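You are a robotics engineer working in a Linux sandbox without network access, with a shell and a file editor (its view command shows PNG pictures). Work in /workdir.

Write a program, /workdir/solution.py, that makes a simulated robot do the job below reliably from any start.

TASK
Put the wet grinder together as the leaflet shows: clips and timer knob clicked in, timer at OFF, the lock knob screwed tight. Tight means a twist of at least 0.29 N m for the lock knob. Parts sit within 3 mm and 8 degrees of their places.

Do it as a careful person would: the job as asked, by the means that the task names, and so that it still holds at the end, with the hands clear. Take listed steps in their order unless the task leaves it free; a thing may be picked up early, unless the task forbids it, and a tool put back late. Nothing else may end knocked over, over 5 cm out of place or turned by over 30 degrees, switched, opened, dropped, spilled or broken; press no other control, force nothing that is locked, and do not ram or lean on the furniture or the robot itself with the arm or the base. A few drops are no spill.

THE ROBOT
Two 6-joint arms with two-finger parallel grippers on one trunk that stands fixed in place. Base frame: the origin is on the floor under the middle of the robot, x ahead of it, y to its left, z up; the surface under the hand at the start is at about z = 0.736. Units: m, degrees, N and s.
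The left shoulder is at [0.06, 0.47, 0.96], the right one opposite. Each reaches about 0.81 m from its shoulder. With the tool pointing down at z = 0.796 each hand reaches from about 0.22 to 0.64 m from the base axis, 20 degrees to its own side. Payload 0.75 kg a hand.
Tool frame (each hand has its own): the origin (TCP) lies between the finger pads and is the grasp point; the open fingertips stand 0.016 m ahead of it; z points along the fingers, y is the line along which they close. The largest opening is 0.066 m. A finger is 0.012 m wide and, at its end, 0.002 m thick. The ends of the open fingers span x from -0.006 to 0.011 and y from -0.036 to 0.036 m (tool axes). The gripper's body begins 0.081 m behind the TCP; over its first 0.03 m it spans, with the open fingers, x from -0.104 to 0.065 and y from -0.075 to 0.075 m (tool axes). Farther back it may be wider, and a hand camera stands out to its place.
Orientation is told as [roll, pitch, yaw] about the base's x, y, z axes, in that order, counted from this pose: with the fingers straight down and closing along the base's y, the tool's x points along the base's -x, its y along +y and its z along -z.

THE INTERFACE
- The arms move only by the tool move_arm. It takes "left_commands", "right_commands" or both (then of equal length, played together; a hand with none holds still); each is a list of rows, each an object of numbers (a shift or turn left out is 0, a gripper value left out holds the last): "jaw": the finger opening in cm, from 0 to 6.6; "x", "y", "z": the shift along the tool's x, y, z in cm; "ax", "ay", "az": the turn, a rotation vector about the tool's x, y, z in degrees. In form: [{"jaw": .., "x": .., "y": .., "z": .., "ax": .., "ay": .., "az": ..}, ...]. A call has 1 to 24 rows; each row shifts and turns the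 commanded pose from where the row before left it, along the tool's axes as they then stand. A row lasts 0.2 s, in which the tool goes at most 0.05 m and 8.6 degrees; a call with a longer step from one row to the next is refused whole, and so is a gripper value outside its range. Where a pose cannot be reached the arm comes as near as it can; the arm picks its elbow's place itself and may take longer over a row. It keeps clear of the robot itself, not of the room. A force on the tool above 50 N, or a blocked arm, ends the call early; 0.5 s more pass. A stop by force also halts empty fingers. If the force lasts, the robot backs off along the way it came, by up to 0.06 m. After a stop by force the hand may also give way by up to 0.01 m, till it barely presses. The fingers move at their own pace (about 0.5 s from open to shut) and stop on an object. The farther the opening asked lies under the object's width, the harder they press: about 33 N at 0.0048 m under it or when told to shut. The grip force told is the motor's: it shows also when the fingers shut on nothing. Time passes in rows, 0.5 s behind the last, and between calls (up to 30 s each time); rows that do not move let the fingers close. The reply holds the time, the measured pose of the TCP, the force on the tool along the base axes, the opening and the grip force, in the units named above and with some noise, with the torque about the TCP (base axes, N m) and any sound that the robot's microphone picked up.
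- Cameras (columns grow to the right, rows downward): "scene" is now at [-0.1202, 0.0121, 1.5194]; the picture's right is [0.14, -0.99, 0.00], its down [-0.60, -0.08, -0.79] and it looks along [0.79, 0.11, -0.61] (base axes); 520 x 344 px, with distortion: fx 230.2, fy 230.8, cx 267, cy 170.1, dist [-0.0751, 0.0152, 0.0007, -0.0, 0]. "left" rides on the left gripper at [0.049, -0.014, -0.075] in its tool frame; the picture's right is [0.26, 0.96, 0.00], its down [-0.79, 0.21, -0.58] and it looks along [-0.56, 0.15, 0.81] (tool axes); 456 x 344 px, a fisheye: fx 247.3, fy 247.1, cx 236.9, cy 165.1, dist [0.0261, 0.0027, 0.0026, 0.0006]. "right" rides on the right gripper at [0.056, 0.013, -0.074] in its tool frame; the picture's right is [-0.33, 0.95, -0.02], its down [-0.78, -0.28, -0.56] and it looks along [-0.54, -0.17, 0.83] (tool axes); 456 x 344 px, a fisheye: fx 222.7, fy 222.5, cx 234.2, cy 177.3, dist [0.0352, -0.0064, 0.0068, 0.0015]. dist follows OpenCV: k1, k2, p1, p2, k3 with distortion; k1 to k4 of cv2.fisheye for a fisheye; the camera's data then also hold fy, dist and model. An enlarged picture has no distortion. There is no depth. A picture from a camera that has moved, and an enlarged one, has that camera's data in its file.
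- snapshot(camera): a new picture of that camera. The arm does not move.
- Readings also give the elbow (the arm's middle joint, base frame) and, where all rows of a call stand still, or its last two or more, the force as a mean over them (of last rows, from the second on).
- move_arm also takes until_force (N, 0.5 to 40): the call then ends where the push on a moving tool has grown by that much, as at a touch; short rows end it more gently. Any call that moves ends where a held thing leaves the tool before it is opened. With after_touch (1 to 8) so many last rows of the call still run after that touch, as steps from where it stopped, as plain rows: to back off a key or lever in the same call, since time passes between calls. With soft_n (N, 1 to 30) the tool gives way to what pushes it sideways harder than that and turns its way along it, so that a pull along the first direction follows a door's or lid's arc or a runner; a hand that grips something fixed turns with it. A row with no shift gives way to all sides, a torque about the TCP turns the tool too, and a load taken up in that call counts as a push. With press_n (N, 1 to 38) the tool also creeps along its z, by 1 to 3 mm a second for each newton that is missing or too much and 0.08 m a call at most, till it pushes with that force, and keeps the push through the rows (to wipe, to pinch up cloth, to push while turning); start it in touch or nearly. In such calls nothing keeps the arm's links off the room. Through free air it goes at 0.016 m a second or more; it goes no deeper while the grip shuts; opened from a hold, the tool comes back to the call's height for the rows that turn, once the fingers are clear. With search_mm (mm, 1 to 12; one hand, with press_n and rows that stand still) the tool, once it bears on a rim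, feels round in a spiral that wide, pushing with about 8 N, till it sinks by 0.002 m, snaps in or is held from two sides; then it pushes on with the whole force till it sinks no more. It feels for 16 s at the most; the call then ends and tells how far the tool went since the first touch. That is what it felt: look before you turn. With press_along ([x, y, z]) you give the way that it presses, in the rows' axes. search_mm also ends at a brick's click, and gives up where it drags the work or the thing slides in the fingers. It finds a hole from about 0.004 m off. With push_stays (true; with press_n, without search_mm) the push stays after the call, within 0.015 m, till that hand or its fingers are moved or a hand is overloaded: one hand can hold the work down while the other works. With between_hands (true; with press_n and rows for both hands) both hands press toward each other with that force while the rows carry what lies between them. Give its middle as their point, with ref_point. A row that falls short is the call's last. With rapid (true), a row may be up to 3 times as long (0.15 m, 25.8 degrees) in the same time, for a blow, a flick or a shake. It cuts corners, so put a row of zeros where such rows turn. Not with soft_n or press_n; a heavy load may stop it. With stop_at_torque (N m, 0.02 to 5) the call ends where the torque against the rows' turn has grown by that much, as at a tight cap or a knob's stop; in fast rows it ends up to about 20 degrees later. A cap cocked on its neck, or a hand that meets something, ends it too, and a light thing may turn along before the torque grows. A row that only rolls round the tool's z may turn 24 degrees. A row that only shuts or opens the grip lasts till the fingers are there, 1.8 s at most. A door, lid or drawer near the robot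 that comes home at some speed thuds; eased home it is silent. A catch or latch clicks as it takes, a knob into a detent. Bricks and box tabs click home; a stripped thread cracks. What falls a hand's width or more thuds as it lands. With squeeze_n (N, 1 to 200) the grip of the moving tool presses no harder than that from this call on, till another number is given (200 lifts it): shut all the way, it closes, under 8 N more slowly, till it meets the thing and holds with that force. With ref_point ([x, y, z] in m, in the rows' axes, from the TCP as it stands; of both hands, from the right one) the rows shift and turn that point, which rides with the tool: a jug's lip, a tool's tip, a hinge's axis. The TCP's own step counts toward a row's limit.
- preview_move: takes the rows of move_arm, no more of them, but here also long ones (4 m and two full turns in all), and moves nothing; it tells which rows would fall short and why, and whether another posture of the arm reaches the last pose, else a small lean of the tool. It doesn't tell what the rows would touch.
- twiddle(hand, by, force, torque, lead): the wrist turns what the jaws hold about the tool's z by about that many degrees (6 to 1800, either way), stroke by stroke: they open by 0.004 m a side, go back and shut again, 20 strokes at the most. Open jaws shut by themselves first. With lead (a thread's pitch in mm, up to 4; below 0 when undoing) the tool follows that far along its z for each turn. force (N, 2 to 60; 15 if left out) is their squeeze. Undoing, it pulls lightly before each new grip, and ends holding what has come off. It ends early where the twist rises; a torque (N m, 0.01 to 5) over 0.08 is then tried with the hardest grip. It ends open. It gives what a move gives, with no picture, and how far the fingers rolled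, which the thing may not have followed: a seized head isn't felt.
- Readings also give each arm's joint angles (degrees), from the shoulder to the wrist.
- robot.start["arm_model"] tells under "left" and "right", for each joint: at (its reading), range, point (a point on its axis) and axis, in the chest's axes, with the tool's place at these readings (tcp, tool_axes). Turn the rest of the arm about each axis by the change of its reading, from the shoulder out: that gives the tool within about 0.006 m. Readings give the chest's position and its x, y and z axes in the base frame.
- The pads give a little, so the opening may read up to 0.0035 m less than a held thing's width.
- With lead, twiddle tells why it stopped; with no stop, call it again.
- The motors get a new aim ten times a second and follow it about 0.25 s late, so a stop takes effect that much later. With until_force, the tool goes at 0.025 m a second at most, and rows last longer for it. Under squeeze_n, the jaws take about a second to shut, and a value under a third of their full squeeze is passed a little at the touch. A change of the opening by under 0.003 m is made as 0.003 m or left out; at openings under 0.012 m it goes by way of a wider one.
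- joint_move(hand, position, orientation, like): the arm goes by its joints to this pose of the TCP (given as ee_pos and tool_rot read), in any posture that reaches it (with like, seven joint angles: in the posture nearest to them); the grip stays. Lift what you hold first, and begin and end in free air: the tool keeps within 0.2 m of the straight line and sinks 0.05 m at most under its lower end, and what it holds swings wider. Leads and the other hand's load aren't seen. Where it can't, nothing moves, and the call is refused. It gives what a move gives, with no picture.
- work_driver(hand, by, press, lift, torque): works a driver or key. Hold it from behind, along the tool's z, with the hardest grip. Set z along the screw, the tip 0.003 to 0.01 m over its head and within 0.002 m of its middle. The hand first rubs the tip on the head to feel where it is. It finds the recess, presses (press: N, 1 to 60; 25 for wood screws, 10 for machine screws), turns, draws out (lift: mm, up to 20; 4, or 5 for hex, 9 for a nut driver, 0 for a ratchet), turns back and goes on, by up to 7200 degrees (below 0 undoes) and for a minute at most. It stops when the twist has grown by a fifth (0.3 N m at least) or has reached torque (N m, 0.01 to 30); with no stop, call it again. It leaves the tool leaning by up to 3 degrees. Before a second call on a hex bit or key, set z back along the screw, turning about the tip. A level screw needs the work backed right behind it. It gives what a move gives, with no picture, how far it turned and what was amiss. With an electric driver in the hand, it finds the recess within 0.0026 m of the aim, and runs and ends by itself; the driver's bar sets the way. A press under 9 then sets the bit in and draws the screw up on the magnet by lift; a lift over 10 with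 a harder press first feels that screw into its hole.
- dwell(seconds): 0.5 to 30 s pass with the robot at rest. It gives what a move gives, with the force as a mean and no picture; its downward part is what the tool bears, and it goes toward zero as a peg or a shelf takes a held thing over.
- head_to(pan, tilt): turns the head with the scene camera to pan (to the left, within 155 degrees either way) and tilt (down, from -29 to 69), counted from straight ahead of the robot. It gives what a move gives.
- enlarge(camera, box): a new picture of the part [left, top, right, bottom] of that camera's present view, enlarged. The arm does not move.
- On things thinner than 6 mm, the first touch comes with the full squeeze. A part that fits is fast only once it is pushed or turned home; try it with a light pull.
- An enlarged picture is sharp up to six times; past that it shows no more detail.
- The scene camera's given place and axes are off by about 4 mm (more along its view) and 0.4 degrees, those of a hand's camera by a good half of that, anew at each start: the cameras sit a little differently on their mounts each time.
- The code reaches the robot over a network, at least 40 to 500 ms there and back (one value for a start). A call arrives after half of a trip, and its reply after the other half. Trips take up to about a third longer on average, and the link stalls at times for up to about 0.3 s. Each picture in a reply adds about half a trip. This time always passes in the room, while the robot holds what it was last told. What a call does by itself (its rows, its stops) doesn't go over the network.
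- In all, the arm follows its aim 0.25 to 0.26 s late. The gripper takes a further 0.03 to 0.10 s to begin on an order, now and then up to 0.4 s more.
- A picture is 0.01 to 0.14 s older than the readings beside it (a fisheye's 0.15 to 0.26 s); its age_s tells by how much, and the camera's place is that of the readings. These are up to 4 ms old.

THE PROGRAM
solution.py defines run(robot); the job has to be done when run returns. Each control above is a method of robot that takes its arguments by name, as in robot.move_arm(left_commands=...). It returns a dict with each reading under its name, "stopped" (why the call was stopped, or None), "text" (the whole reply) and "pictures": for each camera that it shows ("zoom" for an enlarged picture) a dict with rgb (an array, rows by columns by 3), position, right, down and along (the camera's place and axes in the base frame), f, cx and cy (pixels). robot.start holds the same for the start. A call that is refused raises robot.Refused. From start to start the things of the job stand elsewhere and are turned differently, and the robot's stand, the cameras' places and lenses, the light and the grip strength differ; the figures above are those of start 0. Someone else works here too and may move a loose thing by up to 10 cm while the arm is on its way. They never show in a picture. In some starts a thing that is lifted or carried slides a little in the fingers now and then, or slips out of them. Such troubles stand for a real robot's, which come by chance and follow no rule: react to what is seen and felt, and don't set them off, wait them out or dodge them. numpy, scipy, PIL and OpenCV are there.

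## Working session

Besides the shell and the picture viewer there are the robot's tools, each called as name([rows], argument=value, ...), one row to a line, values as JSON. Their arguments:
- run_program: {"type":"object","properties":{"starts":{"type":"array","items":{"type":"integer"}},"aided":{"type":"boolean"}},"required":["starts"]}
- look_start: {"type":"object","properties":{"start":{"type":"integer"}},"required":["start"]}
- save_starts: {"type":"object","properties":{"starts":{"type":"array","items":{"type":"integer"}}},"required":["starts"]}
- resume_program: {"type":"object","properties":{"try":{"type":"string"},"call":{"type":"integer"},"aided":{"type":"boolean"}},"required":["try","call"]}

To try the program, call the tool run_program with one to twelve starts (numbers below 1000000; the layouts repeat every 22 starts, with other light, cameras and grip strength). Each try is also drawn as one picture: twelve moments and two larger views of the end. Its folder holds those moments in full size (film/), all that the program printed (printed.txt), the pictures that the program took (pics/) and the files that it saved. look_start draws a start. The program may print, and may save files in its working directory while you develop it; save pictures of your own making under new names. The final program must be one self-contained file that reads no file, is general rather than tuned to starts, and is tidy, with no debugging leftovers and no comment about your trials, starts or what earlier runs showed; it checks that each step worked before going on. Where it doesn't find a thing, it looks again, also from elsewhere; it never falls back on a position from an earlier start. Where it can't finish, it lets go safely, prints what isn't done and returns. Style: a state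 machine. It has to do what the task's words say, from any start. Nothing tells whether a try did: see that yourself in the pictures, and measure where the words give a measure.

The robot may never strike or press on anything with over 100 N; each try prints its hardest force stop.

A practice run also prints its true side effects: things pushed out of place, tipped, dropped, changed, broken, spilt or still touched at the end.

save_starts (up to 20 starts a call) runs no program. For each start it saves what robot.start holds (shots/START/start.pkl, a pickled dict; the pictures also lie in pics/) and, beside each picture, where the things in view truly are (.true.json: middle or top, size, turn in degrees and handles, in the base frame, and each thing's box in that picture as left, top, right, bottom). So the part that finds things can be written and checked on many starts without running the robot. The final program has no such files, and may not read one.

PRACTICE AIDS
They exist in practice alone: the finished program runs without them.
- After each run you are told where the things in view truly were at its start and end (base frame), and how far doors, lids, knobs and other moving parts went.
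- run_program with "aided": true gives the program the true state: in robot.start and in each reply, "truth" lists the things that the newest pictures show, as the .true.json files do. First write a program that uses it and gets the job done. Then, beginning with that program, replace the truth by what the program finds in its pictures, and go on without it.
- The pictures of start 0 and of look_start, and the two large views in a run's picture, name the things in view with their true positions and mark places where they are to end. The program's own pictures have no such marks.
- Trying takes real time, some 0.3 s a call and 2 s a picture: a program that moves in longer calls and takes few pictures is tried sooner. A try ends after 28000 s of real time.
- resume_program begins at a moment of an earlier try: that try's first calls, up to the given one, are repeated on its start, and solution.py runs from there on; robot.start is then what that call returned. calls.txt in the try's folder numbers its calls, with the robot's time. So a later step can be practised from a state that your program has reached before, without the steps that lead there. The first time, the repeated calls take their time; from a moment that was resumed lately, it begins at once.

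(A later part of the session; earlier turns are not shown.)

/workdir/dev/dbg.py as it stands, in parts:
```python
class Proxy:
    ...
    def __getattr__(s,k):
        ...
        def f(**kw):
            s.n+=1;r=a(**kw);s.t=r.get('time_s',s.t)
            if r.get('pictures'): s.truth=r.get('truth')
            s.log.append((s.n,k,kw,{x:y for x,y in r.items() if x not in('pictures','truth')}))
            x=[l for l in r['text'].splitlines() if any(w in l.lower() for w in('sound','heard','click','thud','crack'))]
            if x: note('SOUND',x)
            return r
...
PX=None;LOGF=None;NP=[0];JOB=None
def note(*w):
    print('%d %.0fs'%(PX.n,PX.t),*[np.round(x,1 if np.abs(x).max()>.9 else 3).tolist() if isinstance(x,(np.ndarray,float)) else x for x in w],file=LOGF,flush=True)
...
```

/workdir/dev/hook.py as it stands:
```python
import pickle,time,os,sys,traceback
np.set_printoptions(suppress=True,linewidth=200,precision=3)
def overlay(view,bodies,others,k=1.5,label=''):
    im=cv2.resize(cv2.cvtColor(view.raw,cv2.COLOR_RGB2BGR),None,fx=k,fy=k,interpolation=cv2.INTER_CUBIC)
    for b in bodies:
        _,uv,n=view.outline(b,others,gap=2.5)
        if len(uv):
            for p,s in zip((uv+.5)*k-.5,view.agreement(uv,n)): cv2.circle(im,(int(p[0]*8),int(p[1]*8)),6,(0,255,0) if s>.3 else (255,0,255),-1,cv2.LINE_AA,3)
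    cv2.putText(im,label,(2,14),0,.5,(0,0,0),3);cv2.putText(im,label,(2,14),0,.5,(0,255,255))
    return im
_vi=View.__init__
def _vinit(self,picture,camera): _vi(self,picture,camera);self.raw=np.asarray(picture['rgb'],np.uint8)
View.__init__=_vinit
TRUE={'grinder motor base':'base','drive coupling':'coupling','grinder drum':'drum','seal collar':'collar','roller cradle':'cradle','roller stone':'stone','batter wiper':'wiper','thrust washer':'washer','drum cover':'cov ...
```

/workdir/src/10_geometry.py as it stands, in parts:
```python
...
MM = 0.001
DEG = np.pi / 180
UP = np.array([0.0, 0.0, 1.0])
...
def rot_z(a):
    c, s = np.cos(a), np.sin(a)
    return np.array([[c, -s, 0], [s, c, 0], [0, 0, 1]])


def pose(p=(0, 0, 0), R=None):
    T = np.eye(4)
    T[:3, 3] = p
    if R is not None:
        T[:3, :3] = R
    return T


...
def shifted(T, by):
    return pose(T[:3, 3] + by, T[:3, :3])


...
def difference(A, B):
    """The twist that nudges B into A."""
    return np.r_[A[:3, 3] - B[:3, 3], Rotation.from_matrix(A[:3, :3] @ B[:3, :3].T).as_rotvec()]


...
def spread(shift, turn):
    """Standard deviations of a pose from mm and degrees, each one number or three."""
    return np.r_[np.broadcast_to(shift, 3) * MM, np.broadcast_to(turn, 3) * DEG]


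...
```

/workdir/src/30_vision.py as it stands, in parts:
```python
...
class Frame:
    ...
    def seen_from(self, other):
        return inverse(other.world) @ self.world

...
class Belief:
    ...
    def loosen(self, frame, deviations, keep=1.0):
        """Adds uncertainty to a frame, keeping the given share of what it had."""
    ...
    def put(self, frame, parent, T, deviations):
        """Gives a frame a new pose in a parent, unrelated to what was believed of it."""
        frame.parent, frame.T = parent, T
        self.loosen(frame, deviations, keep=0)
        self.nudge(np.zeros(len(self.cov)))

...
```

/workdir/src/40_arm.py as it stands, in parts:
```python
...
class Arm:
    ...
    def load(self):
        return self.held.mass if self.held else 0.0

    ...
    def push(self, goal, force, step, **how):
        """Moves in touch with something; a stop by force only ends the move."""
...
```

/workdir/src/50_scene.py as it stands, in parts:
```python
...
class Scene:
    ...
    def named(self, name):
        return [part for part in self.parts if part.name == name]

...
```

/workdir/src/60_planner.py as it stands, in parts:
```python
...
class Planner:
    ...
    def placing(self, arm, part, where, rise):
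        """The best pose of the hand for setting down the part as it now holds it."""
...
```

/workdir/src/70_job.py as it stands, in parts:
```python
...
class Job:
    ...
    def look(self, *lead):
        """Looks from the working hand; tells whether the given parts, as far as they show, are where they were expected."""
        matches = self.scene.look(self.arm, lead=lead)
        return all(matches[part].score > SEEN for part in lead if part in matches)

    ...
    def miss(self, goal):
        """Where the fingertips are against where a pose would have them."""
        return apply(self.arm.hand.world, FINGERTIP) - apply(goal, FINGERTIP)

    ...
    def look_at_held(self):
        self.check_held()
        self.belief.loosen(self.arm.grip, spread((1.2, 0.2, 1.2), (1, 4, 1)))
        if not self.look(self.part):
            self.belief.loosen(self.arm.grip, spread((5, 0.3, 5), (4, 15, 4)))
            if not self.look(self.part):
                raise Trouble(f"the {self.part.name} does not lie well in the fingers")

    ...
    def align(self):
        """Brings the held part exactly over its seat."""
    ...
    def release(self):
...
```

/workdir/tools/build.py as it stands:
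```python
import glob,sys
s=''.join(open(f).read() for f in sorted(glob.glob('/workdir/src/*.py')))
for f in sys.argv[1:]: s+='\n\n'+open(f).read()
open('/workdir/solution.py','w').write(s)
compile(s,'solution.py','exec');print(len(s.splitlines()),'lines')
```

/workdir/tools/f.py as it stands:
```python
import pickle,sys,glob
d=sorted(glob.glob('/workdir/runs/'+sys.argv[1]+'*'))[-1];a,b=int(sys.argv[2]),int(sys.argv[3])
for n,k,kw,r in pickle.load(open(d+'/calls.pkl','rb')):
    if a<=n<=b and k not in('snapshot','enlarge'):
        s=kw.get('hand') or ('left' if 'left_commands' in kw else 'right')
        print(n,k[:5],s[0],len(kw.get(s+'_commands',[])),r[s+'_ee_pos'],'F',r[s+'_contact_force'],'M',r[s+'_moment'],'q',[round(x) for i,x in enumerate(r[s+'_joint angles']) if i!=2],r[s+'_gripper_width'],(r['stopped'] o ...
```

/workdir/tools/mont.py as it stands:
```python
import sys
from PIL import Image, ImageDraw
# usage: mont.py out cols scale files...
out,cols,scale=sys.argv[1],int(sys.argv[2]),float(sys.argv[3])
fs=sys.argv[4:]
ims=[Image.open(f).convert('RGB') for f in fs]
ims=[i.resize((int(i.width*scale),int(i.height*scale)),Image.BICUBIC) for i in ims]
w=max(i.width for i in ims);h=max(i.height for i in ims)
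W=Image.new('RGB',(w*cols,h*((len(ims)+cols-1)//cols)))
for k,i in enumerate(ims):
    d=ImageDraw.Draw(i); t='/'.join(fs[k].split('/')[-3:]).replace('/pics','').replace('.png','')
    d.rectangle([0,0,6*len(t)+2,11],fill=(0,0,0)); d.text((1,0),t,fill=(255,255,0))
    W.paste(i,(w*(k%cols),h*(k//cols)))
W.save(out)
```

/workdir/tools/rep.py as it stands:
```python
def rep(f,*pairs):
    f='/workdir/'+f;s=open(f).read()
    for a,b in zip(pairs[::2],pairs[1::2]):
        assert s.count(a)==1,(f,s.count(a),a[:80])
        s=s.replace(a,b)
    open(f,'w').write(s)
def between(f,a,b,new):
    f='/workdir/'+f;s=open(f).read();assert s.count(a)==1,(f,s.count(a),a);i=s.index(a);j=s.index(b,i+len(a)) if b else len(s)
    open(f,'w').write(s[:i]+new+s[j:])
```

```bash
cd /workdir && cat src/30_vision.py
```

```text
# ---------------------------------------------------------------- frames, pictures and the belief about them

class Frame:
    """A pose in its parent frame, or in the world if it has none."""
    size = 6

    def __init__(self, T=None, parent=None):
        self.T = np.eye(4) if T is None else T
        self.parent = parent

    @property
    def world(self):
        return self.T if self.parent is None else self.parent.world @ self.T

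    @property
    def at(self):
        return self.world[:3, 3]

    def chain(self):
        return [self] + (self.parent.chain() if self.parent else [])

    def seen_from(self, other):
        return inverse(other.world) @ self.world

    def basis(self):
        """The twists that the frame's unknowns give it."""
        return np.eye(6)

    def nudge(self, change):
        self.T = nudged(self.T, change)


class Body(Frame):
    name = ""

    def __init__(self, shape, T=None, parent=None):
        super().__init__(T, parent)
        self.shape, self.scale = shape, 1.0

    def point(self, local):
        return apply(self.world, np.asarray(local) * self.scale)

    def local(self, points):
        return apply(inverse(self.world), points) / self.scale

    def sized(self, T):
        """Poses from the catalogue, at this body's size."""
        T = np.array(T)
        T[..., :3, 3] *= self.scale
        return T

    @property
    def middle(self):
        return self.point(self.shape.middle)

    def distance(self, points, limit):
        """Signed distances of points from the body, up to a limit."""
        local = self.local(points)
        near = (np.abs(local - self.shape.middle) < self.shape.half + limit).all(-1)
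        distance = np.full(near.shape, limit)
        if near.any():
            distance[near] = np.minimum(self.shape.distance(local[near]) * self.scale, limit)
        return distance

    def hides(self, points, eye):
        return self.shape.hides(self.local(points), self.local(eye))


class Part(Body):
    def __init__(self, kind):
        super().__init__(kind.shape)
        self.kind, self.name, self.mass = kind, kind.name, kind.mass
        self.found = False
        self.seat = None

    def lose(self):
        """Forgets where it is, unless it is the base or mounted on it."""
        self.found = any(getattr(frame, "name", "") == "base" for frame in self.chain())

    @property
    def entry(self):
        return self.kind.entry * self.scale

    def cloud(self):
        return self.shape.cloud(float(np.clip(self.shape.reach / 14, 2 * MM, 12 * MM))) * self.scale

    def resting(self, spot, R):
        """Its pose when it lies, turned by R, with its middle over a spot of the ground."""
        p = spot - R @ self.shape.middle * self.scale
        p[2] = spot[2] - (self.cloud() @ R[2]).min()
        return pose(p, R)


def camera_pose(picture):
    u, _, vt = np.linalg.svd(np.array([picture["right"], picture["down"], picture["along"]]).T)
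    return pose(picture["position"], u @ vt)


def doubled(normals):
    x, y = normals[..., 0], normals[..., 1]
    return np.stack([x * x - y * y, 2 * x * y], -1)


def sample(image, uv):
    flat = np.asarray(uv, np.float32).reshape(-1, 2)
    grid = np.resize(flat, (len(flat) // 512 + 1, 512, 2))
    values = cv2.remap(image, grid, None, cv2.INTER_LINEAR, borderMode=cv2.BORDER_REPLICATE)
    return values.reshape(-1, *image.shape[2:])[:len(flat)].reshape(uv.shape[:-1] + image.shape[2:])


class View:
    """A picture with its lens and the frame of its camera."""

    def __init__(self, picture, camera):
        self.camera = camera
        self.rgb = cv2.GaussianBlur(np.asarray(picture["rgb"], np.float32), (0, 0), 0.8)
        self.size = np.array(self.rgb.shape[1::-1])
        self.focus = np.array([picture["f"], picture.get("fy", picture["f"])])
        self.centre = np.array([picture["cx"], picture["cy"]]) - 0.5
        self.lens, self.dist = picture.get("model"), picture.get("dist")
        tone = np.log(self.rgb + 25)
        self.tone = tone + 0.7 * (tone - tone.mean(2, keepdims=True))
        self.fields = {}

    def pixels(self, seen):
        """Picture positions of points that are given in the camera's axes."""
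        if self.lens == "fisheye":
            r = np.hypot(seen[..., :1], seen[..., 1:2]) + 1e-12
            a = np.minimum(np.arctan2(r, seen[..., 2:]), 1.5)
            flat = seen[..., :2] * (a / r * np.polyval(np.r_[self.dist[::-1], 1], a * a))
        else:
            flat = seen[..., :2] / np.maximum(seen[..., 2:], 1e-3)
            if self.lens:
                k1, k2, p1, p2, k3 = self.dist
                x, y = flat[..., 0], flat[..., 1]
                rr = x * x + y * y
                gain = 1 + rr * (k1 + rr * (k2 + rr * k3))
                flat = np.stack([x * gain + 2 * p1 * x * y + p2 * (rr + 2 * x * x),
                                 y * gain + 2 * p2 * x * y + p1 * (rr + 2 * y * y)], -1)
        return flat * self.focus + self.centre

    def project(self, points):
        return self.pixels(apply(inverse(self.camera.world), points))

    def shows(self, uv, margin=3):
        inside = ((uv > margin) & (uv < self.size - 1 - margin)).all(-1)
        if self.lens == "fisheye":
            inside &= (((uv - self.centre) / self.focus) ** 2).sum(-1) < 1.04
        return inside

    def pixel_size(self, point):
        return np.linalg.norm(point - self.camera.at) / self.focus[0]

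    def field(self, blur):
        """Edge directions as doubled angles, with a length near 1 on clear edges."""
        if blur not in self.fields:
            gx, gy = (cv2.Scharr(self.tone, -1, *d) / 32 for d in ((1, 0), (0, 1)))
            xx, yy, xy = (gx * gx).sum(2), (gy * gy).sum(2), (gx * gy).sum(2)
            field = np.dstack([xx - yy, 2 * xy]) / (xx + yy + 0.04 ** 2)[..., None]
            self.fields[blur] = cv2.GaussianBlur(field, (0, 0), blur) if blur else field
        return self.fields[blur]

    def unhidden(self, points, bodies):
        keep, eye = self.shows(self.project(points)), self.camera.at
        for body in bodies:
            if keep.any():
                keep[keep] = ~body.hides(points[keep], eye)
        return keep

    def outline(self, body, others=(), gap=3.0):
        """The body's visible edge points (own axes), their picture positions and their normals there."""
        every = max(1, round(gap * self.pixel_size(body.middle) / Shape.SPACING))
        points, along, lifted = body.shape.outline(body.local(self.camera.at), every)
        keep = self.unhidden(body.point(lifted), [other for other in others if other is not body])
        points, along = points[keep], along[keep]
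        uv = self.project(body.point(points))
        run = unit(self.project(body.point(points + 0.1 * MM * along)) - uv)
        return points, uv, run[:, ::-1] * [1, -1]

    def agreement(self, uv, normals, blur=0):
        return (sample(self.field(blur), uv) * doubled(normals)).sum(-1)

    def best_shift(self, uv, normals, span, blur):
        """The shift in pixels at which an outline fits best, and its score there."""
        corner = np.floor(uv.min(0)).astype(int)
        cell = np.round(uv - corner).astype(int)
        w, h = cell.max(0) + 1
        stamp = np.zeros((h, w, 2), np.float32)
        np.add.at(stamp, (cell[:, 1], cell[:, 0]), doubled(normals) / (len(uv) + 10))
        move = np.float32([[1, 0, span - corner[0]], [0, 1, span - corner[1]]])
        area = cv2.warpAffine(self.field(blur), move, (w + 2 * span, h + 2 * span), flags=cv2.INTER_NEAREST)
        _, score, _, spot = cv2.minMaxLoc(cv2.matchTemplate(area, stamp, cv2.TM_CCORR))
        return np.array(spot) - span, score

    def crossings(self, uv, normals, span):
        """Offsets and weights of the three clearest edges along each normal."""
        steps = np.arange(-span - 1.5, span + 1.6, 0.5)
        line = uv[:, None] + steps[:, None] * normals[:, None]
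        side = (normals[:, ::-1] * [1, -1])[:, None]
        tone = sum(sample(self.tone, line + k * side) for k in (-1.3, 0, 1.3)) / 3
        slope = np.linalg.norm(tone[:, 2:] - tone[:, :-2], axis=2)
        a, b, c = slope[:, :-2], slope[:, 1:-1], slope[:, 2:]
        offset = steps[2:-2] + 0.25 * (a - c) / np.minimum(a - 2 * b + c, -1e-9)
        aligned = self.agreement(line[:, 2:-2], normals[:, None])
        weight = np.where((b >= a) & (b > c) & (aligned > 0.1), aligned * b / (b + 0.05), 0)
        best = np.argsort(-weight, axis=1)[:, :3]
        return np.take_along_axis(offset, best, 1), np.take_along_axis(weight, best, 1)


class Match:
    """The edges that a picture shows within a span (pixels) of a body's outline."""

    def __init__(self, view, body, others, span):
        self.view, self.body, self.span = view, body, span
        self.points, self.uv, self.normals = view.outline(body, others)
        self.count = len(self.points)
        self.offsets, self.weights = view.crossings(self.uv, self.normals, np.ceil(span))
        self.score = view.agreement(self.uv, self.normals).sum() / (self.count + 1)

    def gaps(self):
        """How far each point now lies from its likeliest edge, and the weight of that measurement."""
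        moved = self.view.project(self.body.point(self.points)) - self.uv
        gaps = self.offsets - (moved * self.normals).sum(1)[:, None]
        trust = self.weights / (1 + (gaps / (0.6 * self.span)) ** 2) ** 2
        pick = np.arange(self.count), trust.argmax(1)
        noise = np.hypot(0.5, 0.25 * MM / self.view.pixel_size(self.body.middle))
        return gaps[pick], trust[pick] / noise ** 2 / (1 + trust[pick].sum() / 30)


class Belief:
    """One Gaussian over the size of the parts and the poses of all uncertain frames."""

    def __init__(self):
        self.scale = 1.0
        self.cov = np.array([[0.025 ** 2]])
        self.slots = {}

    def remember(self):
        return self.scale, self.cov.copy(), dict(self.slots), [(f, dict(vars(f))) for f in self.slots]

    def recall(self, memory):
        self.scale, self.cov, self.slots = memory[0], memory[1].copy(), dict(memory[2])
        for frame, values in memory[3]:
            vars(frame).update(values)

    def loosen(self, frame, deviations, keep=1.0):
        """Adds uncertainty to a frame, keeping the given share of what it had."""
        if frame not in self.slots:
            self.slots[frame] = slice(len(self.cov), len(self.cov) + frame.size)
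            self.cov = np.pad(self.cov, (0, frame.size))
        slot = self.slots[frame]
        self.cov[slot] *= keep
        self.cov[:, slot] *= keep
        self.cov[slot, slot] += np.diag(deviations ** 2)

    def put(self, frame, parent, T, deviations):
        """Gives a frame a new pose in a parent, unrelated to what was believed of it."""
        frame.parent, frame.T = parent, T
        self.loosen(frame, deviations, keep=0)
        self.nudge(np.zeros(len(self.cov)))

    def hang(self, frame, parent):
        """Lets a frame ride on another parent from now on."""
        motion, axes = self.motion(frame, parent), parent.world[:3, :3].T
        change = np.eye(len(self.cov))
        change[self.slots[frame]] = np.vstack([axes @ motion[:3], axes @ motion[3:6]])
        self.cov = change @ self.cov @ change.T
        frame.T, frame.parent = frame.seen_from(parent), parent

    def nudge(self, change):
        self.scale *= np.exp(change[0])
        for frame, slot in self.slots.items():
            frame.nudge(change[slot])
            if isinstance(frame, Part):
                frame.scale = self.scale

    def motion(self, frame, other):
        """How the unknowns shift, turn and grow a frame against another, in the world's axes."""
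        motion = np.zeros((7, len(self.cov)))
        motion[6, 0] = isinstance(frame, Part)
        for sign, end in ((1, frame), (-1, other)):
            for link in end.chain():
                if link in self.slots:
                    axes = link.parent.world[:3, :3] if link.parent else np.eye(3)
                    shift, turn = axes @ link.basis().reshape(2, 3, -1)
                    shift = shift + np.cross(turn.T, frame.at - link.at).T
                    motion[:6, self.slots[link]] += sign * np.vstack([shift, turn])
        return motion

    def deviations(self, frame, other):
        motion = self.motion(frame, other)[:6]
        return np.sqrt(np.abs(np.diag(motion @ self.cov @ motion.T)))

    @staticmethod
    def flow(view, body, points, normals):
        """How far edge points move along their normals as the body shifts, turns and grows."""
        world = body.point(points)
        uv = view.project(world + 1e-5 * np.eye(4, 3)[:, None])
        pull = ((uv[:3] - uv[3]) * normals).sum(2).T / 1e-5
        return np.c_[pull, np.cross(world - body.at, pull), (pull * (world - body.at)).sum(1)]

    def sweep(self, view, bodies, others):
        """Tries the three most uncertain ways in which the outlines can move; gives the best change."""
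        outlines = [(body, *view.outline(body, others)) for body in bodies]
        flow = np.vstack([self.flow(view, body, p, n) @ self.motion(body, view.camera) for body, p, _, n in outlines])
        if len(flow) < 8:
            return np.zeros(len(self.cov))
        some = slice(None, None, len(flow) // 220 + 1)
        flow = flow[some] / np.sqrt(len(flow[some]))
        variances, modes = np.linalg.eigh(flow @ self.cov @ flow.T)
        sigmas = np.sqrt(np.abs(variances[-3:])) + 1e-6
        ways = self.cov @ flow.T @ modes[:, -3:] / sigmas ** 2
        step = max(1.5, np.prod(5 * sigmas + 2) ** (1 / 3) / 22)
        grid = np.stack(np.meshgrid(*[step * np.arange(-n, n + 1) for n in (2.7 * sigmas / step).round()]), -1).reshape(-1, 3)
        points, drift = [], []
        for body, p, _, _ in outlines:
            twist, arm = (self.motion(body, view.camera) @ ways).T, (body.point(p) - body.at)[:, None]
            points.append(body.point(p))
            drift.append(twist[:, :3] + np.cross(twist[:, 3:6], arm) + twist[:, 6:] * arm)
        uv = view.project(np.vstack(points)[some] + np.einsum("gk,nkd->gnd", grid, np.vstack(drift)[some]))
        normals = np.vstack([o[3] for o in outlines])[some]
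        score = (view.agreement(uv, normals, round(step)) * view.shows(uv)).mean(1)
        return ways @ grid[np.argmax(score * np.exp(-0.015 * ((grid / sigmas) ** 2).sum(1)))]

    def fit(self, pairs, others, spans, start=None):
        """Updates the belief until, for each pair of view and body, the outline lies on the picture's edges."""
        state = np.zeros(len(self.cov)) if start is None else start
        self.nudge(state)
        for span in spans:
            matches = [Match(view, body, others, span) for view, body in pairs]
            used = [(m, self.motion(m.body, m.view.camera), self.flow(m.view, m.body, m.points, m.normals))
                    for m in matches if m.count > 3]
            for _ in range(3):
                information, pull = np.zeros_like(self.cov), np.zeros_like(state)
                for match, motion, flow in used:
                    gaps, weights = match.gaps()
                    information += motion.T @ ((flow.T * weights) @ flow) @ motion
                    pull += (gaps * weights) @ flow @ motion
                damping = np.eye(len(state)) + self.cov @ information
                change = np.linalg.solve(damping, self.cov @ (pull + information @ state)) - state
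                self.nudge(change)
                state = state + change
        cov = np.linalg.solve(damping, self.cov)
        self.cov = (cov + cov.T) / 2
        return matches

    def observe(self, view, bodies, others, lead=None):
        """Fits the bodies that show in a picture, leaving out those that are not where they were believed to be.

        The coarse search goes by the lead bodies. Gives the matches by body.
        """
        shown = [body for body in bodies if len(view.outline(body, others)[0]) >= 10]
        if not shown:
            return {}
        memory = self.remember()
        start = self.sweep(view, [body for body in lead or () if body in shown] or shown, others)
        matches = {m.body: m for m in self.fit([(view, body) for body in shown], others, (6, 4, 2.5, 2), start)}
        sound = [body for body in shown if matches[body].score > SEEN]
        if len(sound) < len(shown):
            self.recall(memory)
            if sound:
                matches.update({m.body: m for m in self.fit([(view, b) for b in sound], others, (6, 4, 2.5, 2), start)})
        return matches


SEEN = 0.27  # the share of an outline that must lie on edges
```

```bash
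cd /workdir && ls runs/027_start9 | tr '\n' ' ' | cut -c1-1500; tail -50 runs/027_start9/log.txt | cut -c1-200; ls; ls runs | head -40 | tr '\n' ' '
```

```text
calls.pkl calls.txt ck_000_survey_coupling.pkl ck_012_calibrate_coupling.pkl ck_030_pull_base_coupling.pkl ck_049_choose_coupling.pkl ck_049_pick_coupling.pkl ck_049_pull_base_coupling.pkl ck_054_carry_coupling.pkl ck_055_align_coupling.pkl ck_061_insert_coupling.pkl ck_063_release_coupling.pkl ck_066_choose_drum.pkl ck_066_pick_drum.pkl ck_075_carry_drum.pkl ck_082_align_drum.pkl ck_086_insert_drum.pkl ck_088_release_drum.pkl ck_091_choose_collar.pkl ck_091_pick_collar.pkl ck_098_carry_collar.pkl ck_099_align_collar.pkl ck_103_insert_collar.pkl ck_105_release_collar.pkl ck_108_choose_cradle.pkl ck_108_pick_cradle.pkl ck_115_carry_cradle.pkl ck_117_align_cradle.pkl ck_121_insert_cradle.pkl ck_123_release_cradle.pkl ck_126_choose_stone.pkl ck_126_pick_stone.pkl ck_132_carry_stone.pkl ck_133_align_stone.pkl ck_138_insert_stone.pkl ck_139_release_stone.pkl ck_142_choose_stone.pkl ck_142_pick_stone.pkl ck_151_carry_stone.pkl ck_153_align_stone.pkl ck_159_insert_stone.pkl ck_160_release_stone.pkl ck_163_choose_clip.pkl ck_163_pick_clip.pkl ck_170_carry_clip.pkl ck_171_align_clip.pkl ck_174_insert_clip.pkl film film.png log.txt pics printed.txt solution.py v014.jpg v016.jpg v018.jpg v020.jpg v024.jpg v026.jpg v028.jpg v030.jpg v032.jpg v037.jpg v040.jpg v043.jpg v046.jpg v049.jpg v051.jpg v056.jpg v058.jpg v060.jpg v066.jpg v070.jpg v083.jpg v091.jpg v095.jpg v100.jpg v108.jpg v110.jpg v118.jpg v126.jpg v128.jpg v134.jpg v136.jpg v142.jpg v145.jpg v154.jpg v156.jpg v163.jpg v166.jp
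126 230s seated cradle True [-0.3, 0.3, 5.3, -0.1, 0.1, -0.1]
126 230s == choose stone cpu 37
126 230s plan stone right 0.073 177.0 False 0.0
126 230s == pick stone cpu 40
128 237s   look 7 base:0.94/69 ston:0.64/357  base[3.4, -2.6, -2.4] ston[2.7, -2.3, -0.2]
129 239s at grip [0.9, -0.3, 1.8]
130 240s width 55.8 57.1
132 243s mass -13.6 0.6
132 243s == carry stone cpu 40
133 248s == align stone cpu 41
134 248s   look 5 base:0.89/161 crad:0.60/259 ston:0.78/325  base[3.3, -2.6, -2.3] ston[3.2, -2.4, -0.3]
134 248s align [-0.7, 0.4, -49.5, 0.5, -0.4, 0.0] [0.307, -0.007, -0.502, 0.002, 0.219, -0.339]
136 250s   look 4 base:0.74/203 crad:0.70/360 ston:0.65/324  base[3.3, -2.6, -2.4] ston[2.9, -3.0, 1.2]
136 250s align [-0.2, -0.7, -3.2, -0.5, -0.0, 0.1] [0.196, -0.051, -0.623, -0.129, -0.019, -0.18]
138 253s == insert stone cpu 41
139 255s insert 0.0 [1.6, 1.0, -1.0] [10.8, 13.3, 11.5]
139 255s == release stone cpu 41
142 258s   look 4 base:0.69/170 crad:0.70/1125 ston:0.54/339  base[3.4, -2.6, -2.5] ston[3.0, -1.8, 0.1]
142 258s seated stone True [-2.2, 0.5, -1.0, -0.0, 0.2, 0.1]
142 258s == choose stone cpu 42
142 258s plan stone right 2.3 177.0 False 105.0
142 258s == pick stone cpu 44
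145 267s   look 7 ston:0.67/360  ston[2.4, -3.0, -1.0]
148 271s at grip [1.1, 1.5, 1.8]
149 272s width 56.1 57.1
151 275s mass -12.9 2.5
151 275s == carry stone cpu 44
153 282s == align stone cpu 45
154 282s   look 9 base:0.96/129 crad:0.65/244 ston:0.37/37 ston:0.44/340  base[3.5, -2.1, -2.0] ston[4.2, -2.6, -0.4]
154 282s align [2.0, 0.1, -56.4, 1.3, 0.7, 2.3] [0.1, -0.2, -0.4, -0.3, -4.6, 0.2]
156 285s   look 5 base:0.76/214 crad:0.63/358 ston:0.44/339  base[3.5, -2.0, -2.1] ston[3.6, -3.2, 1.9]
156 285s align [-0.8, 0.2, 0.2, 0.8, -1.2, -1.5] [-0.1, 0.1, -1.3, 0.6, -5.0, -1.8]
159 288s == insert stone cpu 45
160 290s insert 0.0 [2.8, -1.6, 2.2] [-0.2, -4.9, 6.0]
160 290s == release stone cpu 45
163 293s   look 6 base:0.76/209 crad:0.27/992 ston:0.34/150 ston:0.51/328  base[3.5, -1.9, -2.0] ston[2.9, -3.3, 0.2]
163 293s seated stone True [1.8, 6.5, -1.4, 0.2, -0.6, -6.6]
163 293s == choose clip cpu 46
163 293s plan clip right 0.094 168.0 False 0.0
163 293s == pick clip cpu 47
166 301s   look 6 clip:0.80/52  clip[2.1, -1.1, -0.7]
168 304s at grip [-1.2, -1.0, 0.3]
169 305s width 24.5 25.2
170 306s == carry clip cpu 47
171 310s == align clip cpu 47
172 310s   look 7 base:0.72/216 crad:0.18/374 ston:0.14/177 clip:0.80/76  base[3.5, -2.1, -2.2] clip[2.6, -3.2, 0.2]
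172 310s align [0.1, 1.1, -44.0, -2.1, 1.4, 0.6] [1.0, 0.1, -1.4, 0.0, -1.2, 0.7]
174 312s   look 6 base:0.73/267 crad:0.13/395 ston:0.13/92 clip:0.82/76  base[3.4, -2.1, -2.3] clip[2.9, -2.3, 2.8]
174 312s align [-0.574, 0.603, -0.443, -0.467, 0.25, -0.207] [1.3, 0.2, -2.2, 0.2, -1.7, 0.4]
174 312s == insert clip cpu 48
dev
pics
runs
shots
solution.py
src
start0
tools
002_start0 003_start0 004_start0 005_start0 006_start0 007_start0 008_start0 009_start1 010_start11 010_start7 010_start9 011_start6 012_start6 013_start6 014_start0 015_start0 015_start1 015_start4 015_start9 016_start11 017_start11 017_start9 018_start11 018_start9 019_start11 019_start9 020_start9 021_start9 022_start9 023_start9 024_start9 025_start11 025_start9 026_start11 027_start9 
```

```bash
cd /workdir && ls pics | tr '\n' ' '; python tools/mont.py pics/m1.png 2 1.0 runs/027_start9/v156.jpg runs/027_start9/v163.jpg runs/027_start9/v166.jpg runs/027_start9/v174.jpg
```

```text
(no output)
```

View /workdir/pics/m1.png

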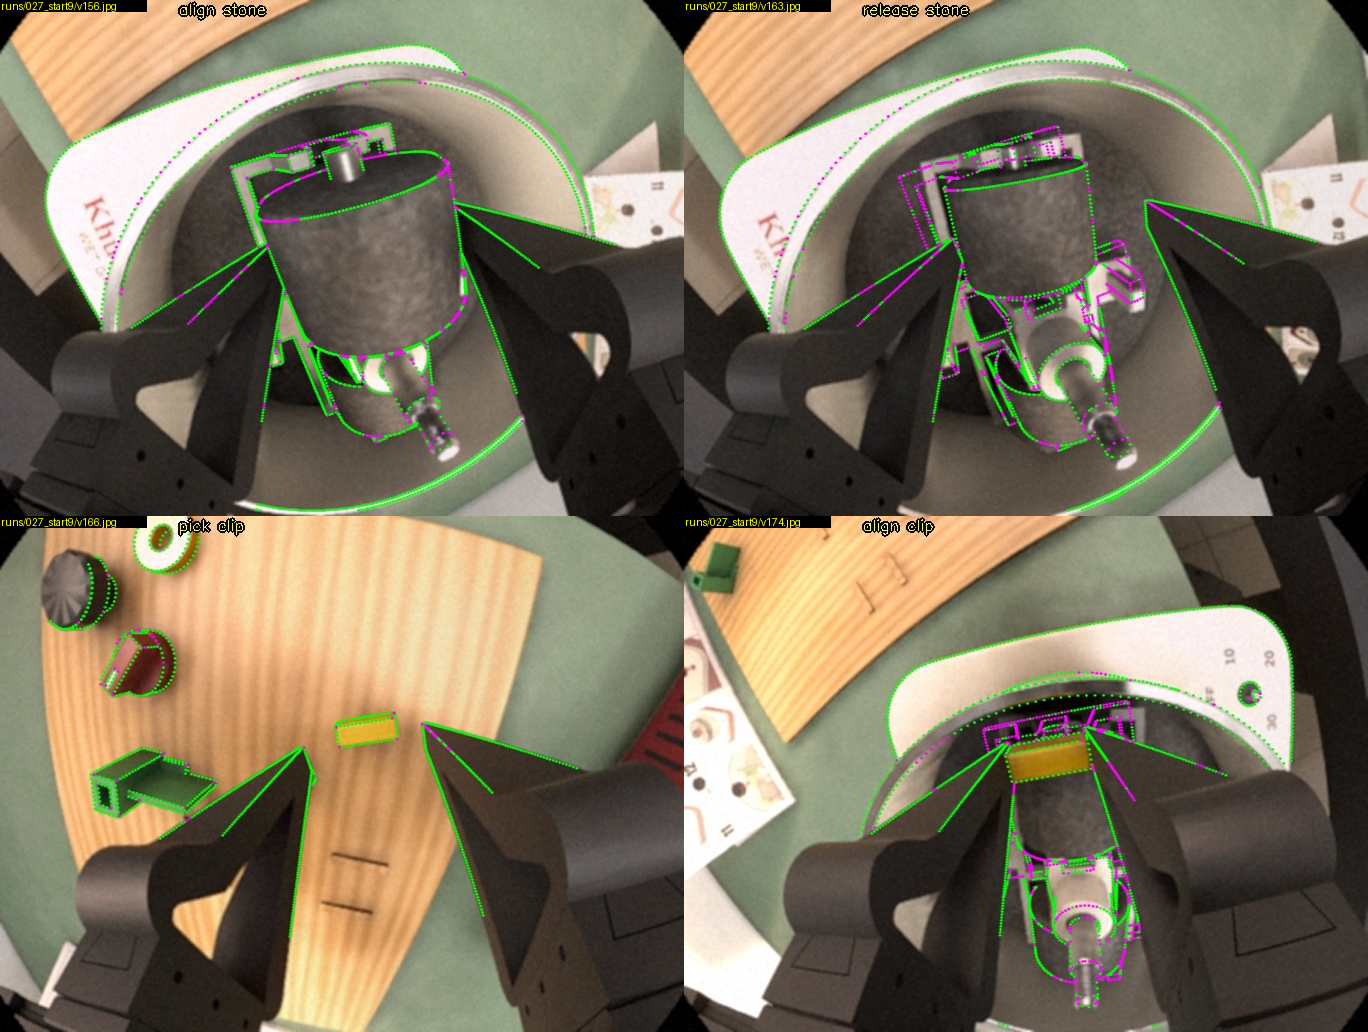

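```bash
cd /workdir && cat > /tmp/x.py <<'E'
RESUME='/workdir/runs/027_start9/ck_174_insert_clip.pkl'
def AFTER(J):
    arm,part,sc=J.arm,J.part,J.scene
    for s in sc.named('stone'): J.belief.put(s,sc.cradle,s.seat.T,spread((1.5,.5,1),1))
    J.belief.loosen(sc.cradle,spread((.3,.3,3),(.5,.5,8)))
    J.align()
    note('cradle',difference(sc.cradle.T,sc.cradle.seat.T)/spread(1,1))
    goal=J.placing(part.seat.world)
    for f in (0,5,10,16,24):
        arm.push(shifted(goal,-1*MM*UP),-f*UP,4*MM)
        note('press',f,J.miss(goal)/MM,arm.force,arm.width)
        J.look_at_held()
        note('  err',difference(part.seen_from(sc.cradle),part.seat.T)/spread(1,1))
        if 'click' in arm.heard: break
    J.release()
E
python tools/build.py dev/hook.py dev/dbg.py /tmp/x.py
```

```text
2010 lines
```

resume_program(try="027_start9", call=174, aided=true)

```text
start 9: the program ran to its end; ended at 327 s after 16 calls; force stops 0; side effects: the hand isn't clear of wg drum; picture: runs/028_start9/film.png
truly, at the start (base frame, m): grinder motor base middle [0.464, -0.025, 0.851], turned -105.0 degrees; drive coupling middle [0.319, -0.24, 0.756], turned 156.0 degrees; grinder drum middle [0.374, 0.299, 0.795], turned -61.0 degrees; seal collar middle [0.306, -0.312, 0.755], turned 138.0 degrees; roller cradle middle [0.594, -0.287, 0.783], turned 132.0 degrees; roller stone middle [0.469, -0.258, 0.778], turned 94.0 degrees; batter wiper middle [0.614, -0.399, 0.772], turned 120.0 degrees; roller stone middle [0.475, -0.333, 0.779], turned 80.0 degrees; batter wiper middle [0.425, -0.375, 0.772], turned 2.0 degrees; thrust washer middle [0.301, -0.396, 0.755], turned -64.0 degrees; drum cover middle [0.64, 0.259, 0.763], turned -22.0 degrees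; axle clip middle [0.368, -0.277, 0.762], turned 25.0 degrees; axle clip middle [0.404, -0.306, 0.762], turned 40.0 degrees; lock knob middle [0.331, -0.439, 0.765], turned 145.0 degrees; timer knob middle [0.365, -0.399, 0.763], turned -122.0 degrees; parts board middle [0.474, -0.347, 0.747], turned -86.0 degrees
truly, at the end (base frame, m): grinder motor base middle [0.38, -0.016, 0.851], turned -106.0 degrees; drive coupling middle [0.401, -0.022, 0.83], turned -131.0 degrees; grinder drum middle [0.401, -0.021, 0.881], turned -56.0 degrees; seal collar middle [0.401, -0.022, 0.89], turned 95.0 degrees; roller cradle middle [0.401, -0.021, 0.89], turned -112.0 degrees; roller stone middle [0.384, -0.064, 0.878], turned 69.0 degrees; batter wiper middle [0.614, -0.399, 0.772], turned 120.0 degrees; roller stone middle [0.419, 0.021, 0.878], turned 69.0 degrees; batter wiper middle [0.426, -0.375, 0.772], turned 2.0 degrees; pressure sleeve middle [0.509, 0.346, 0.76], turned -59.0 degrees; thrust washer middle [0.301, -0.396, 0.755], turned -64.0 degrees; drum cover middle [0.64, 0.259, 0.763], turned -22.0 degrees; axle clip middle [0.374, -0.091, 0.898], turned 70.0 degrees; axle clip middle [0.405, -0.306, 0.762], turned 40.0 degrees; lock knob middle [0.331, -0.439, 0.765], turned 145.0 degrees; timer knob middle [0.365, -0.399, 0.763], turned -122.0 degrees
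AFTER
    J.release()
    ~~~~~~~~~^^
  File "solution.py", line 1891, in release
    arm.slide(shifted(arm.hand.world, HOVER * UP))
    ~~~~~~~~~^^^^^^^^^^^^^^^^^^^^^^^^^^^^^^^^^^^^^
  File "solution.py", line 1044, in slide
    self.trace(self.line(goal, step), **how)
    ~~~~~~~~~~^^^^^^^^^^^^^^^^^^^^^^^^^^^^^^
  File "solution.py", line 1049, in trace
    self.follow(postures, **how)
    ~~~~~~~~~~~^^^^^^^^^^^^^^^^^
  File "solution.py", line 1032, in follow
    self.send(rows, **how)
    ~~~~~~~~~^^^^^^^^^^^^^
  File "solution.py", line 1011, in send
    self.check_stop()
    ~~~~~~~~~~~~~~~^^
  File "solution.py", line 994, in check_stop
    raise Trouble(f"the {self.side} arm was stopped: {self.reply['stopped'] or 'out of reach'}")
<run_path>.Trouble: the right arm was stopped: stopped in row 4 (right hand): the held thing left the tool; the commanded pose is now the measured one

left: ['clip']
```

```bash
cd /workdir && cat runs/028_start9/log.txt | cut -c1-220; python tools/f.py 028 175 191; ls runs/028_start9/*.jpg; python tools/mont.py pics/m1.png 2 1.0 $(ls runs/028_start9/v*.jpg | tail -4)
```

```text
175 312s   look 6 base:0.76/267 crad:0.35/405 ston:0.22/116 clip:0.81/76  base[3.2, -2.1, -2.3] clip[2.8, -2.4, 3.0]
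175 312s align [-5.7, 1.7, -1.0, 0.2, 0.7, -5.4] [1.5, 0.2, -2.6, 0.1, -1.3, 0.1]
177 314s   look 6 base:0.72/276 crad:0.56/390 clip:0.80/76  base[3.1, -2.0, -2.2] clip[3.2, -3.0, 3.0]
177 314s align [-1.5, 0.8, 0.9, -0.3, 0.0, -1.3] [1.6, 0.3, -2.8, -0.1, -1.6, -0.2]
178 315s cradle [0.0, -0.0, 4.8, 1.3, -0.3, 174.7]
179 317s press 0 [-0.2, 0.9, 1.1] [-5.7, -7.5, 5.8] 0.024
180 317s   look 6 base:0.81/243 crad:0.43/323 clip:0.80/66  base[3.2, -2.0, -2.3] clip[4.2, 0.0, 3.7]
180 317s   err [-5.8, -0.7, 2.5, 20.3, 0.2, 178.0]
181 319s press 5 [-0.0, 0.5, 0.9] [-4.5, -4.4, 8.5] 0.024
182 319s   look 6 base:0.81/240 crad:0.38/321 clip:0.79/66  base[3.3, -2.1, -2.2] clip[4.5, 0.1, 2.8]
182 319s   err [-6.3, -0.5, 1.8, 21.5, 0.3, 177.9]
183 320s press 10 [0.082, 0.389, 0.421] [-7.6, -8.9, 11.5] 0.024
184 320s   look 6 base:0.80/240 crad:0.39/321 clip:0.80/59  base[3.3, -2.1, -2.2] clip[4.8, 0.0, 3.1]
184 320s   err [-6.3, -0.1, 1.2, 21.9, 0.2, 177.7]
185 322s press 16 [0.033, 0.313, 0.244] [-3.8, -3.8, 17.7] 0.024
186 322s   look 6 base:0.81/241 crad:0.38/321 clip:0.78/59  base[3.3, -2.1, -2.2] clip[4.6, -0.1, 3.0]
186 322s   err [-6.1, -0.2, 1.1, 21.3, 0.4, 177.9]
187 323s press 24 [0.211, 0.215, 0.053] [-0.4, 2.0, 25.2] 0.024
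188 323s   look 6 base:0.80/239 crad:0.38/322 clip:0.80/59  base[3.3, -2.1, -2.1] clip[4.8, -0.1, 2.8]
188 323s   err [-6.2, -0.1, 1.0, 21.4, 0.5, 177.8]
176 move_ r 2 [0.3777, -0.0903, 0.9303] F [7.4, 9.9, 1.6] M [0.17, -0.26, 0.02] q [51, 42, 52, -2, 100, -19] 0.0245 
178 move_ r 2 [0.376, -0.0896, 0.9304] F [-15.1, -20.0, -4.5] M [0.19, -0.25, 0.03] q [51, 42, 52, -2, 100, -17] 0.0245 
179 move_ r 6 [0.3763, -0.0887, 0.9133] F [-5.7, -7.5, 5.8] M [0.07, -0.01, -0.01] q [51, 42, 55, -2, 97, -17] 0.0245 
181 move_ r 2 [0.3766, -0.0889, 0.9128] F [-4.5, -4.4, 8.5] M [0.13, 0.01, -0.06] q [51, 42, 55, -2, 97, -18] 0.0245 
183 move_ r 2 [0.3768, -0.0892, 0.9124] F [-7.6, -8.9, 11.5] M [0.25, -0.35, -0.01] q [51, 42, 55, -2, 97, -18] 0.0245 
185 move_ r 2 [0.3767, -0.0893, 0.9123] F [-3.8, -3.8, 17.7] M [-0.07, 0.05, -0.02] q [51, 42, 55, -2, 97, -18] 0.0245 
187 move_ r 2 [0.3769, -0.0894, 0.9121] F [-0.4, 2.0, 25.2] M [0.08, -0.11, 0.0] q [51, 42, 55, -2, 97, -18] 0.0245 
189 move_ r 1 [0.375, -0.0942, 0.8953] F [5.8, 6.2, -1.0] M [0.21, -0.09, 0.07] q [51, 44, 56, -2, 97, -18] 0.0338 
190 move_ r 4 [0.3744, -0.0953, 0.9316] F [4.7, 5.7, 2.0] M [-0.07, 0.23, 0.01] q [51, 42, 52, -2, 102, -18] 0.0313 row 4 (right hand): the held thing left the tool; the comma
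runs/028_start9/v175.jpg
runs/028_start9/v177.jpg
runs/028_start9/v180.jpg
runs/028_start9/v182.jpg
runs/028_start9/v184.jpg
runs/028_start9/v186.jpg
runs/028_start9/v188.jpg
```

View /workdir/pics/m1.png

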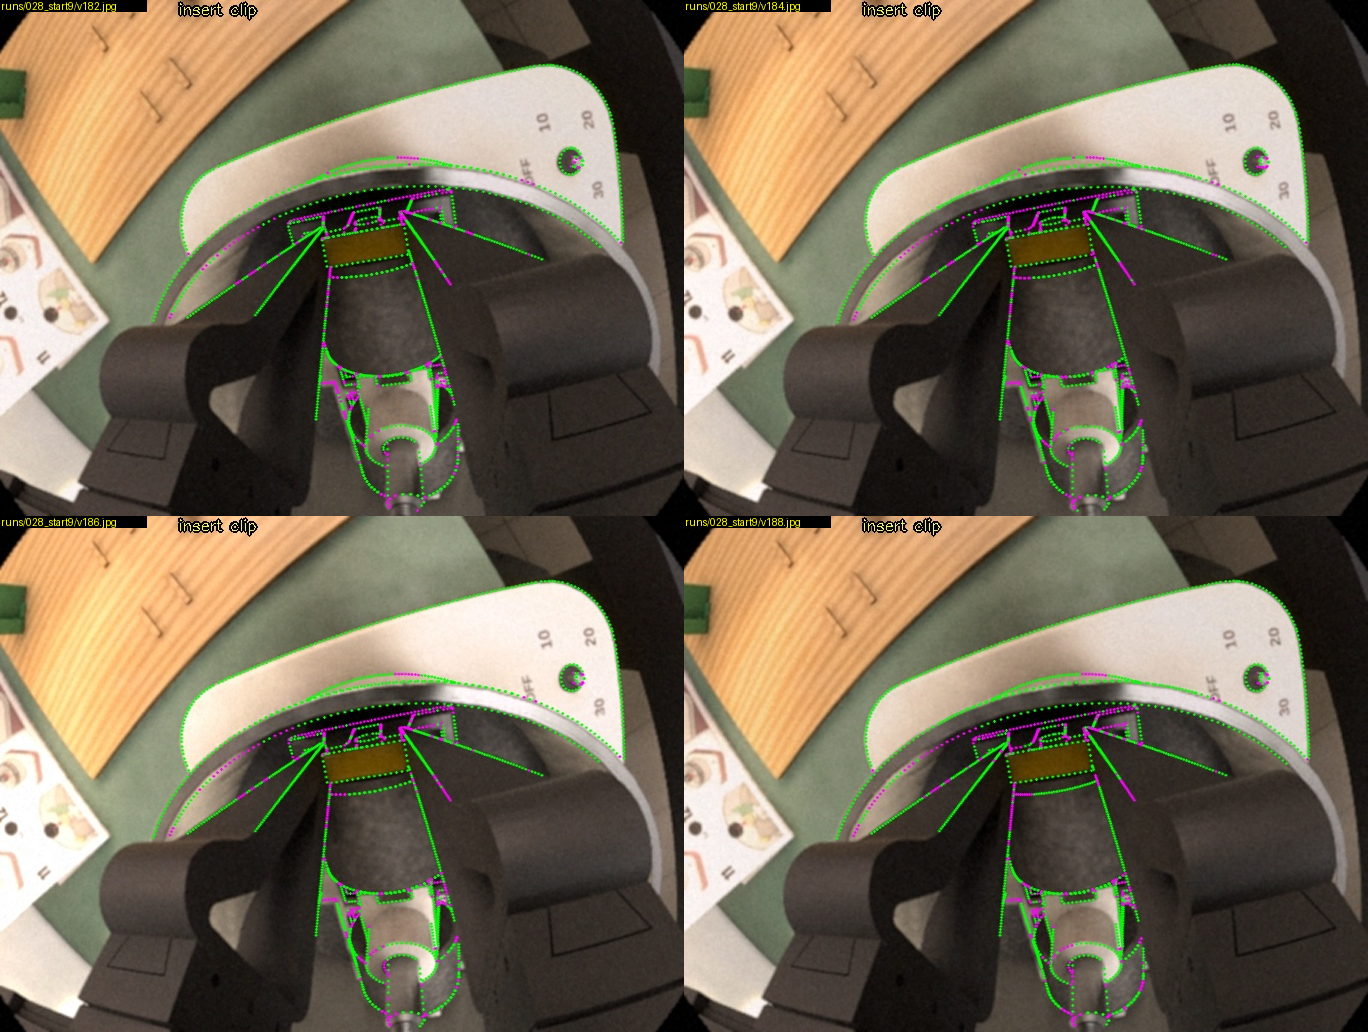

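```bash
cd /workdir && python - <<'E'
import json,glob
for s in (0,3,7,9,11):
    t=json.load(open(glob.glob('shots/%d/pics/*scene.true.json'%s)[0]))
    t=t if isinstance(t,list) else t.get('things',t)
    for x in t:
        if x['name'] in('axle clip','grinder motor base','roller cradle') : print(s,{k:v for k,v in x.items() if k!='box'})
E
PYTHONPATH=tools python - <<'E'
from rep import rep
rep('dev/dbg.py',"if x not in('pictures','truth')}","if x!='pictures'}")
E
cat > /tmp/x.py <<'E'
RESUME='/workdir/runs/027_start9/ck_174_insert_clip.pkl'
def tr(name,near):
    return min([t for t in PX.truth if TRUE.get(t['name'])==name],key=lambda t:np.linalg.norm(near-t['centre']))
def AFTER(J):
    arm,part,sc=J.arm,J.part,J.scene
    for s in sc.named('stone'): J.belief.put(s,sc.cradle,s.seat.T,spread((1.5,.5,1),1))
    J.belief.loosen(sc.cradle,spread((.3,.3,3),(.5,.5,8)))
    J.look(sc.cradle)
    J.belief.loosen(sc.cradle,spread((.3,.3,3),(.5,.5,3)))
    J.align()
    note('cradle',difference(sc.cradle.T,sc.cradle.seat.T)/spread(1,1),J.belief.scale*1000)
    goal=J.placing(part.seat.world)
    for z,f in [(16,0),(13,0),(11,0),(9,0),(7,0),(5,0),(3,0),(1,0)]:
        arm.push(shifted(goal,z*MM*UP),-f*UP,4*MM)
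        note('press',z,f,J.miss(goal)/MM,arm.force,arm.width*1000)
        J.look_at_held()
        c,k=tr('cradle',part.at),tr('clip',part.at)
        note('  err',difference(part.seen_from(sc.cradle),part.seat.T@pose(R=rot_z(np.pi)))/spread(1,1),'TRUE',rot_z(-c['turn']*DEG)@(np.array(k['centre'])-c['centre'])*1000,k['turn']-c['turn'],k['size'])
        if 'click' in arm.heard: break
E
python tools/build.py dev/hook.py dev/dbg.py /tmp/x.py
```

```text
0 {'name': 'grinder motor base', 'centre': [0.596, 0.03, 0.845], 'size': [0.242, 0.275, 0.218], 'yaw': -89.0, 'tilt': 0, 'foot_top_z': [0.736, 0.954]}
0 {'name': 'roller cradle', 'centre': [0.687, -0.236, 0.778], 'size': [0.153, 0.112, 0.064], 'yaw': 76.0, 'tilt': 0, 'foot_top_z': [0.746, 0.81]}
0 {'name': 'axle clip', 'centre': [0.439, -0.21, 0.75], 'size': [0.01, 0.025, 0.023], 'yaw': 93.0, 'tilt': 90, 'foot_top_z': [0.746, 0.755]}
0 {'name': 'axle clip', 'centre': [0.478, -0.256, 0.75], 'size': [0.01, 0.025, 0.023], 'yaw': -153.0, 'tilt': 90, 'foot_top_z': [0.746, 0.755]}
3 {'name': 'grinder motor base', 'centre': [0.494, 0.064, 0.842], 'size': [0.236, 0.269, 0.213], 'yaw': -95.0, 'tilt': 0, 'foot_top_z': [0.735, 0.948]}
3 {'name': 'roller cradle', 'centre': [0.615, -0.176, 0.777], 'size': [0.149, 0.11, 0.062], 'yaw': -112.0, 'tilt': 0, 'foot_top_z': [0.746, 0.808]}
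3 {'name': 'axle clip', 'centre': [0.415, -0.151, 0.757], 'size': [0.009, 0.025, 0.023], 'yaw': 103.0, 'tilt': 0, 'foot_top_z': [0.746, 0.768]}
3 {'name': 'axle clip', 'centre': [0.354, -0.235, 0.75], 'size': [0.009, 0.025, 0.023], 'yaw': -158.0, 'tilt': 90, 'foot_top_z': [0.746, 0.755]}
7 {'name': 'grinder motor base', 'centre': [0.574, 0.039, 0.842], 'size': [0.232, 0.264, 0.209], 'yaw': 86.0, 'tilt': 0, 'foot_top_z': [0.737, 0.946]}
7 {'name': 'roller cradle', 'centre': [0.681, -0.268, 0.777], 'size': [0.147, 0.108, 0.061], 'yaw': -81.0, 'tilt': 0, 'foot_top_z': [0.747, 0.808]}
7 {'name': 'axle clip', 'centre': [0.485, -0.211, 0.758], 'size': [0.009, 0.024, 0.022], 'yaw': 34.0, 'tilt': 0, 'foot_top_z': [0.747, 0.769]}
7 {'name': 'axle clip', 'centre': [0.454, -0.224, 0.751], 'size': [0.009, 0.024, 0.022], 'yaw': 52.0, 'tilt': 90, 'foot_top_z': [0.747, 0.756]}
9 {'name': 'grinder motor base', 'centre': [0.464, -0.025, 0.851], 'size': [0.247, 0.28, 0.222], 'yaw': -105.0, 'tilt': 0, 'foot_top_z': [0.74, 0.962]}
9 {'name': 'roller cradle', 'centre': [0.594, -0.287, 0.783], 'size': [0.156, 0.115, 0.065], 'yaw': 132.0, 'tilt': 0, 'foot_top_z': [0.75, 0.815]}
9 {'name': 'axle clip', 'centre': [0.368, -0.277, 0.762], 'size': [0.01, 0.026, 0.024], 'yaw': 25.0, 'tilt': 0, 'foot_top_z': [0.75, 0.774]}
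9 {'name': 'axle clip', 'centre': [0.404, -0.306, 0.762], 'size': [0.01, 0.026, 0.024], 'yaw': 40.0, 'tilt': 0, 'foot_top_z': [0.75, 0.774]}
11 {'name': 'grinder motor base', 'centre': [0.596, -0.011, 0.853], 'size': [0.24, 0.272, 0.216], 'yaw': -83.0, 'tilt': 0, 'foot_top_z': [0.745, 0.961]}
11 {'name': 'roller cradle', 'centre': [0.651, -0.256, 0.786], 'size': [0.151, 0.111, 0.063], 'yaw': -149.0, 'tilt': 0, 'foot_top_z': [0.754, 0.818]}
11 {'name': 'axle clip', 'centre': [0.45, -0.187, 0.759], 'size': [0.01, 0.025, 0.023], 'yaw': 94.0, 'tilt': 90, 'foot_top_z': [0.754, 0.764]}
11 {'name': 'axle clip', 'centre': [0.416, -0.228, 0.759], 'size': [0.01, 0.025, 0.023], 'yaw': 102.0, 'tilt': 90, 'foot_top_z': [0.754, 0.764]}
2014 lines
```

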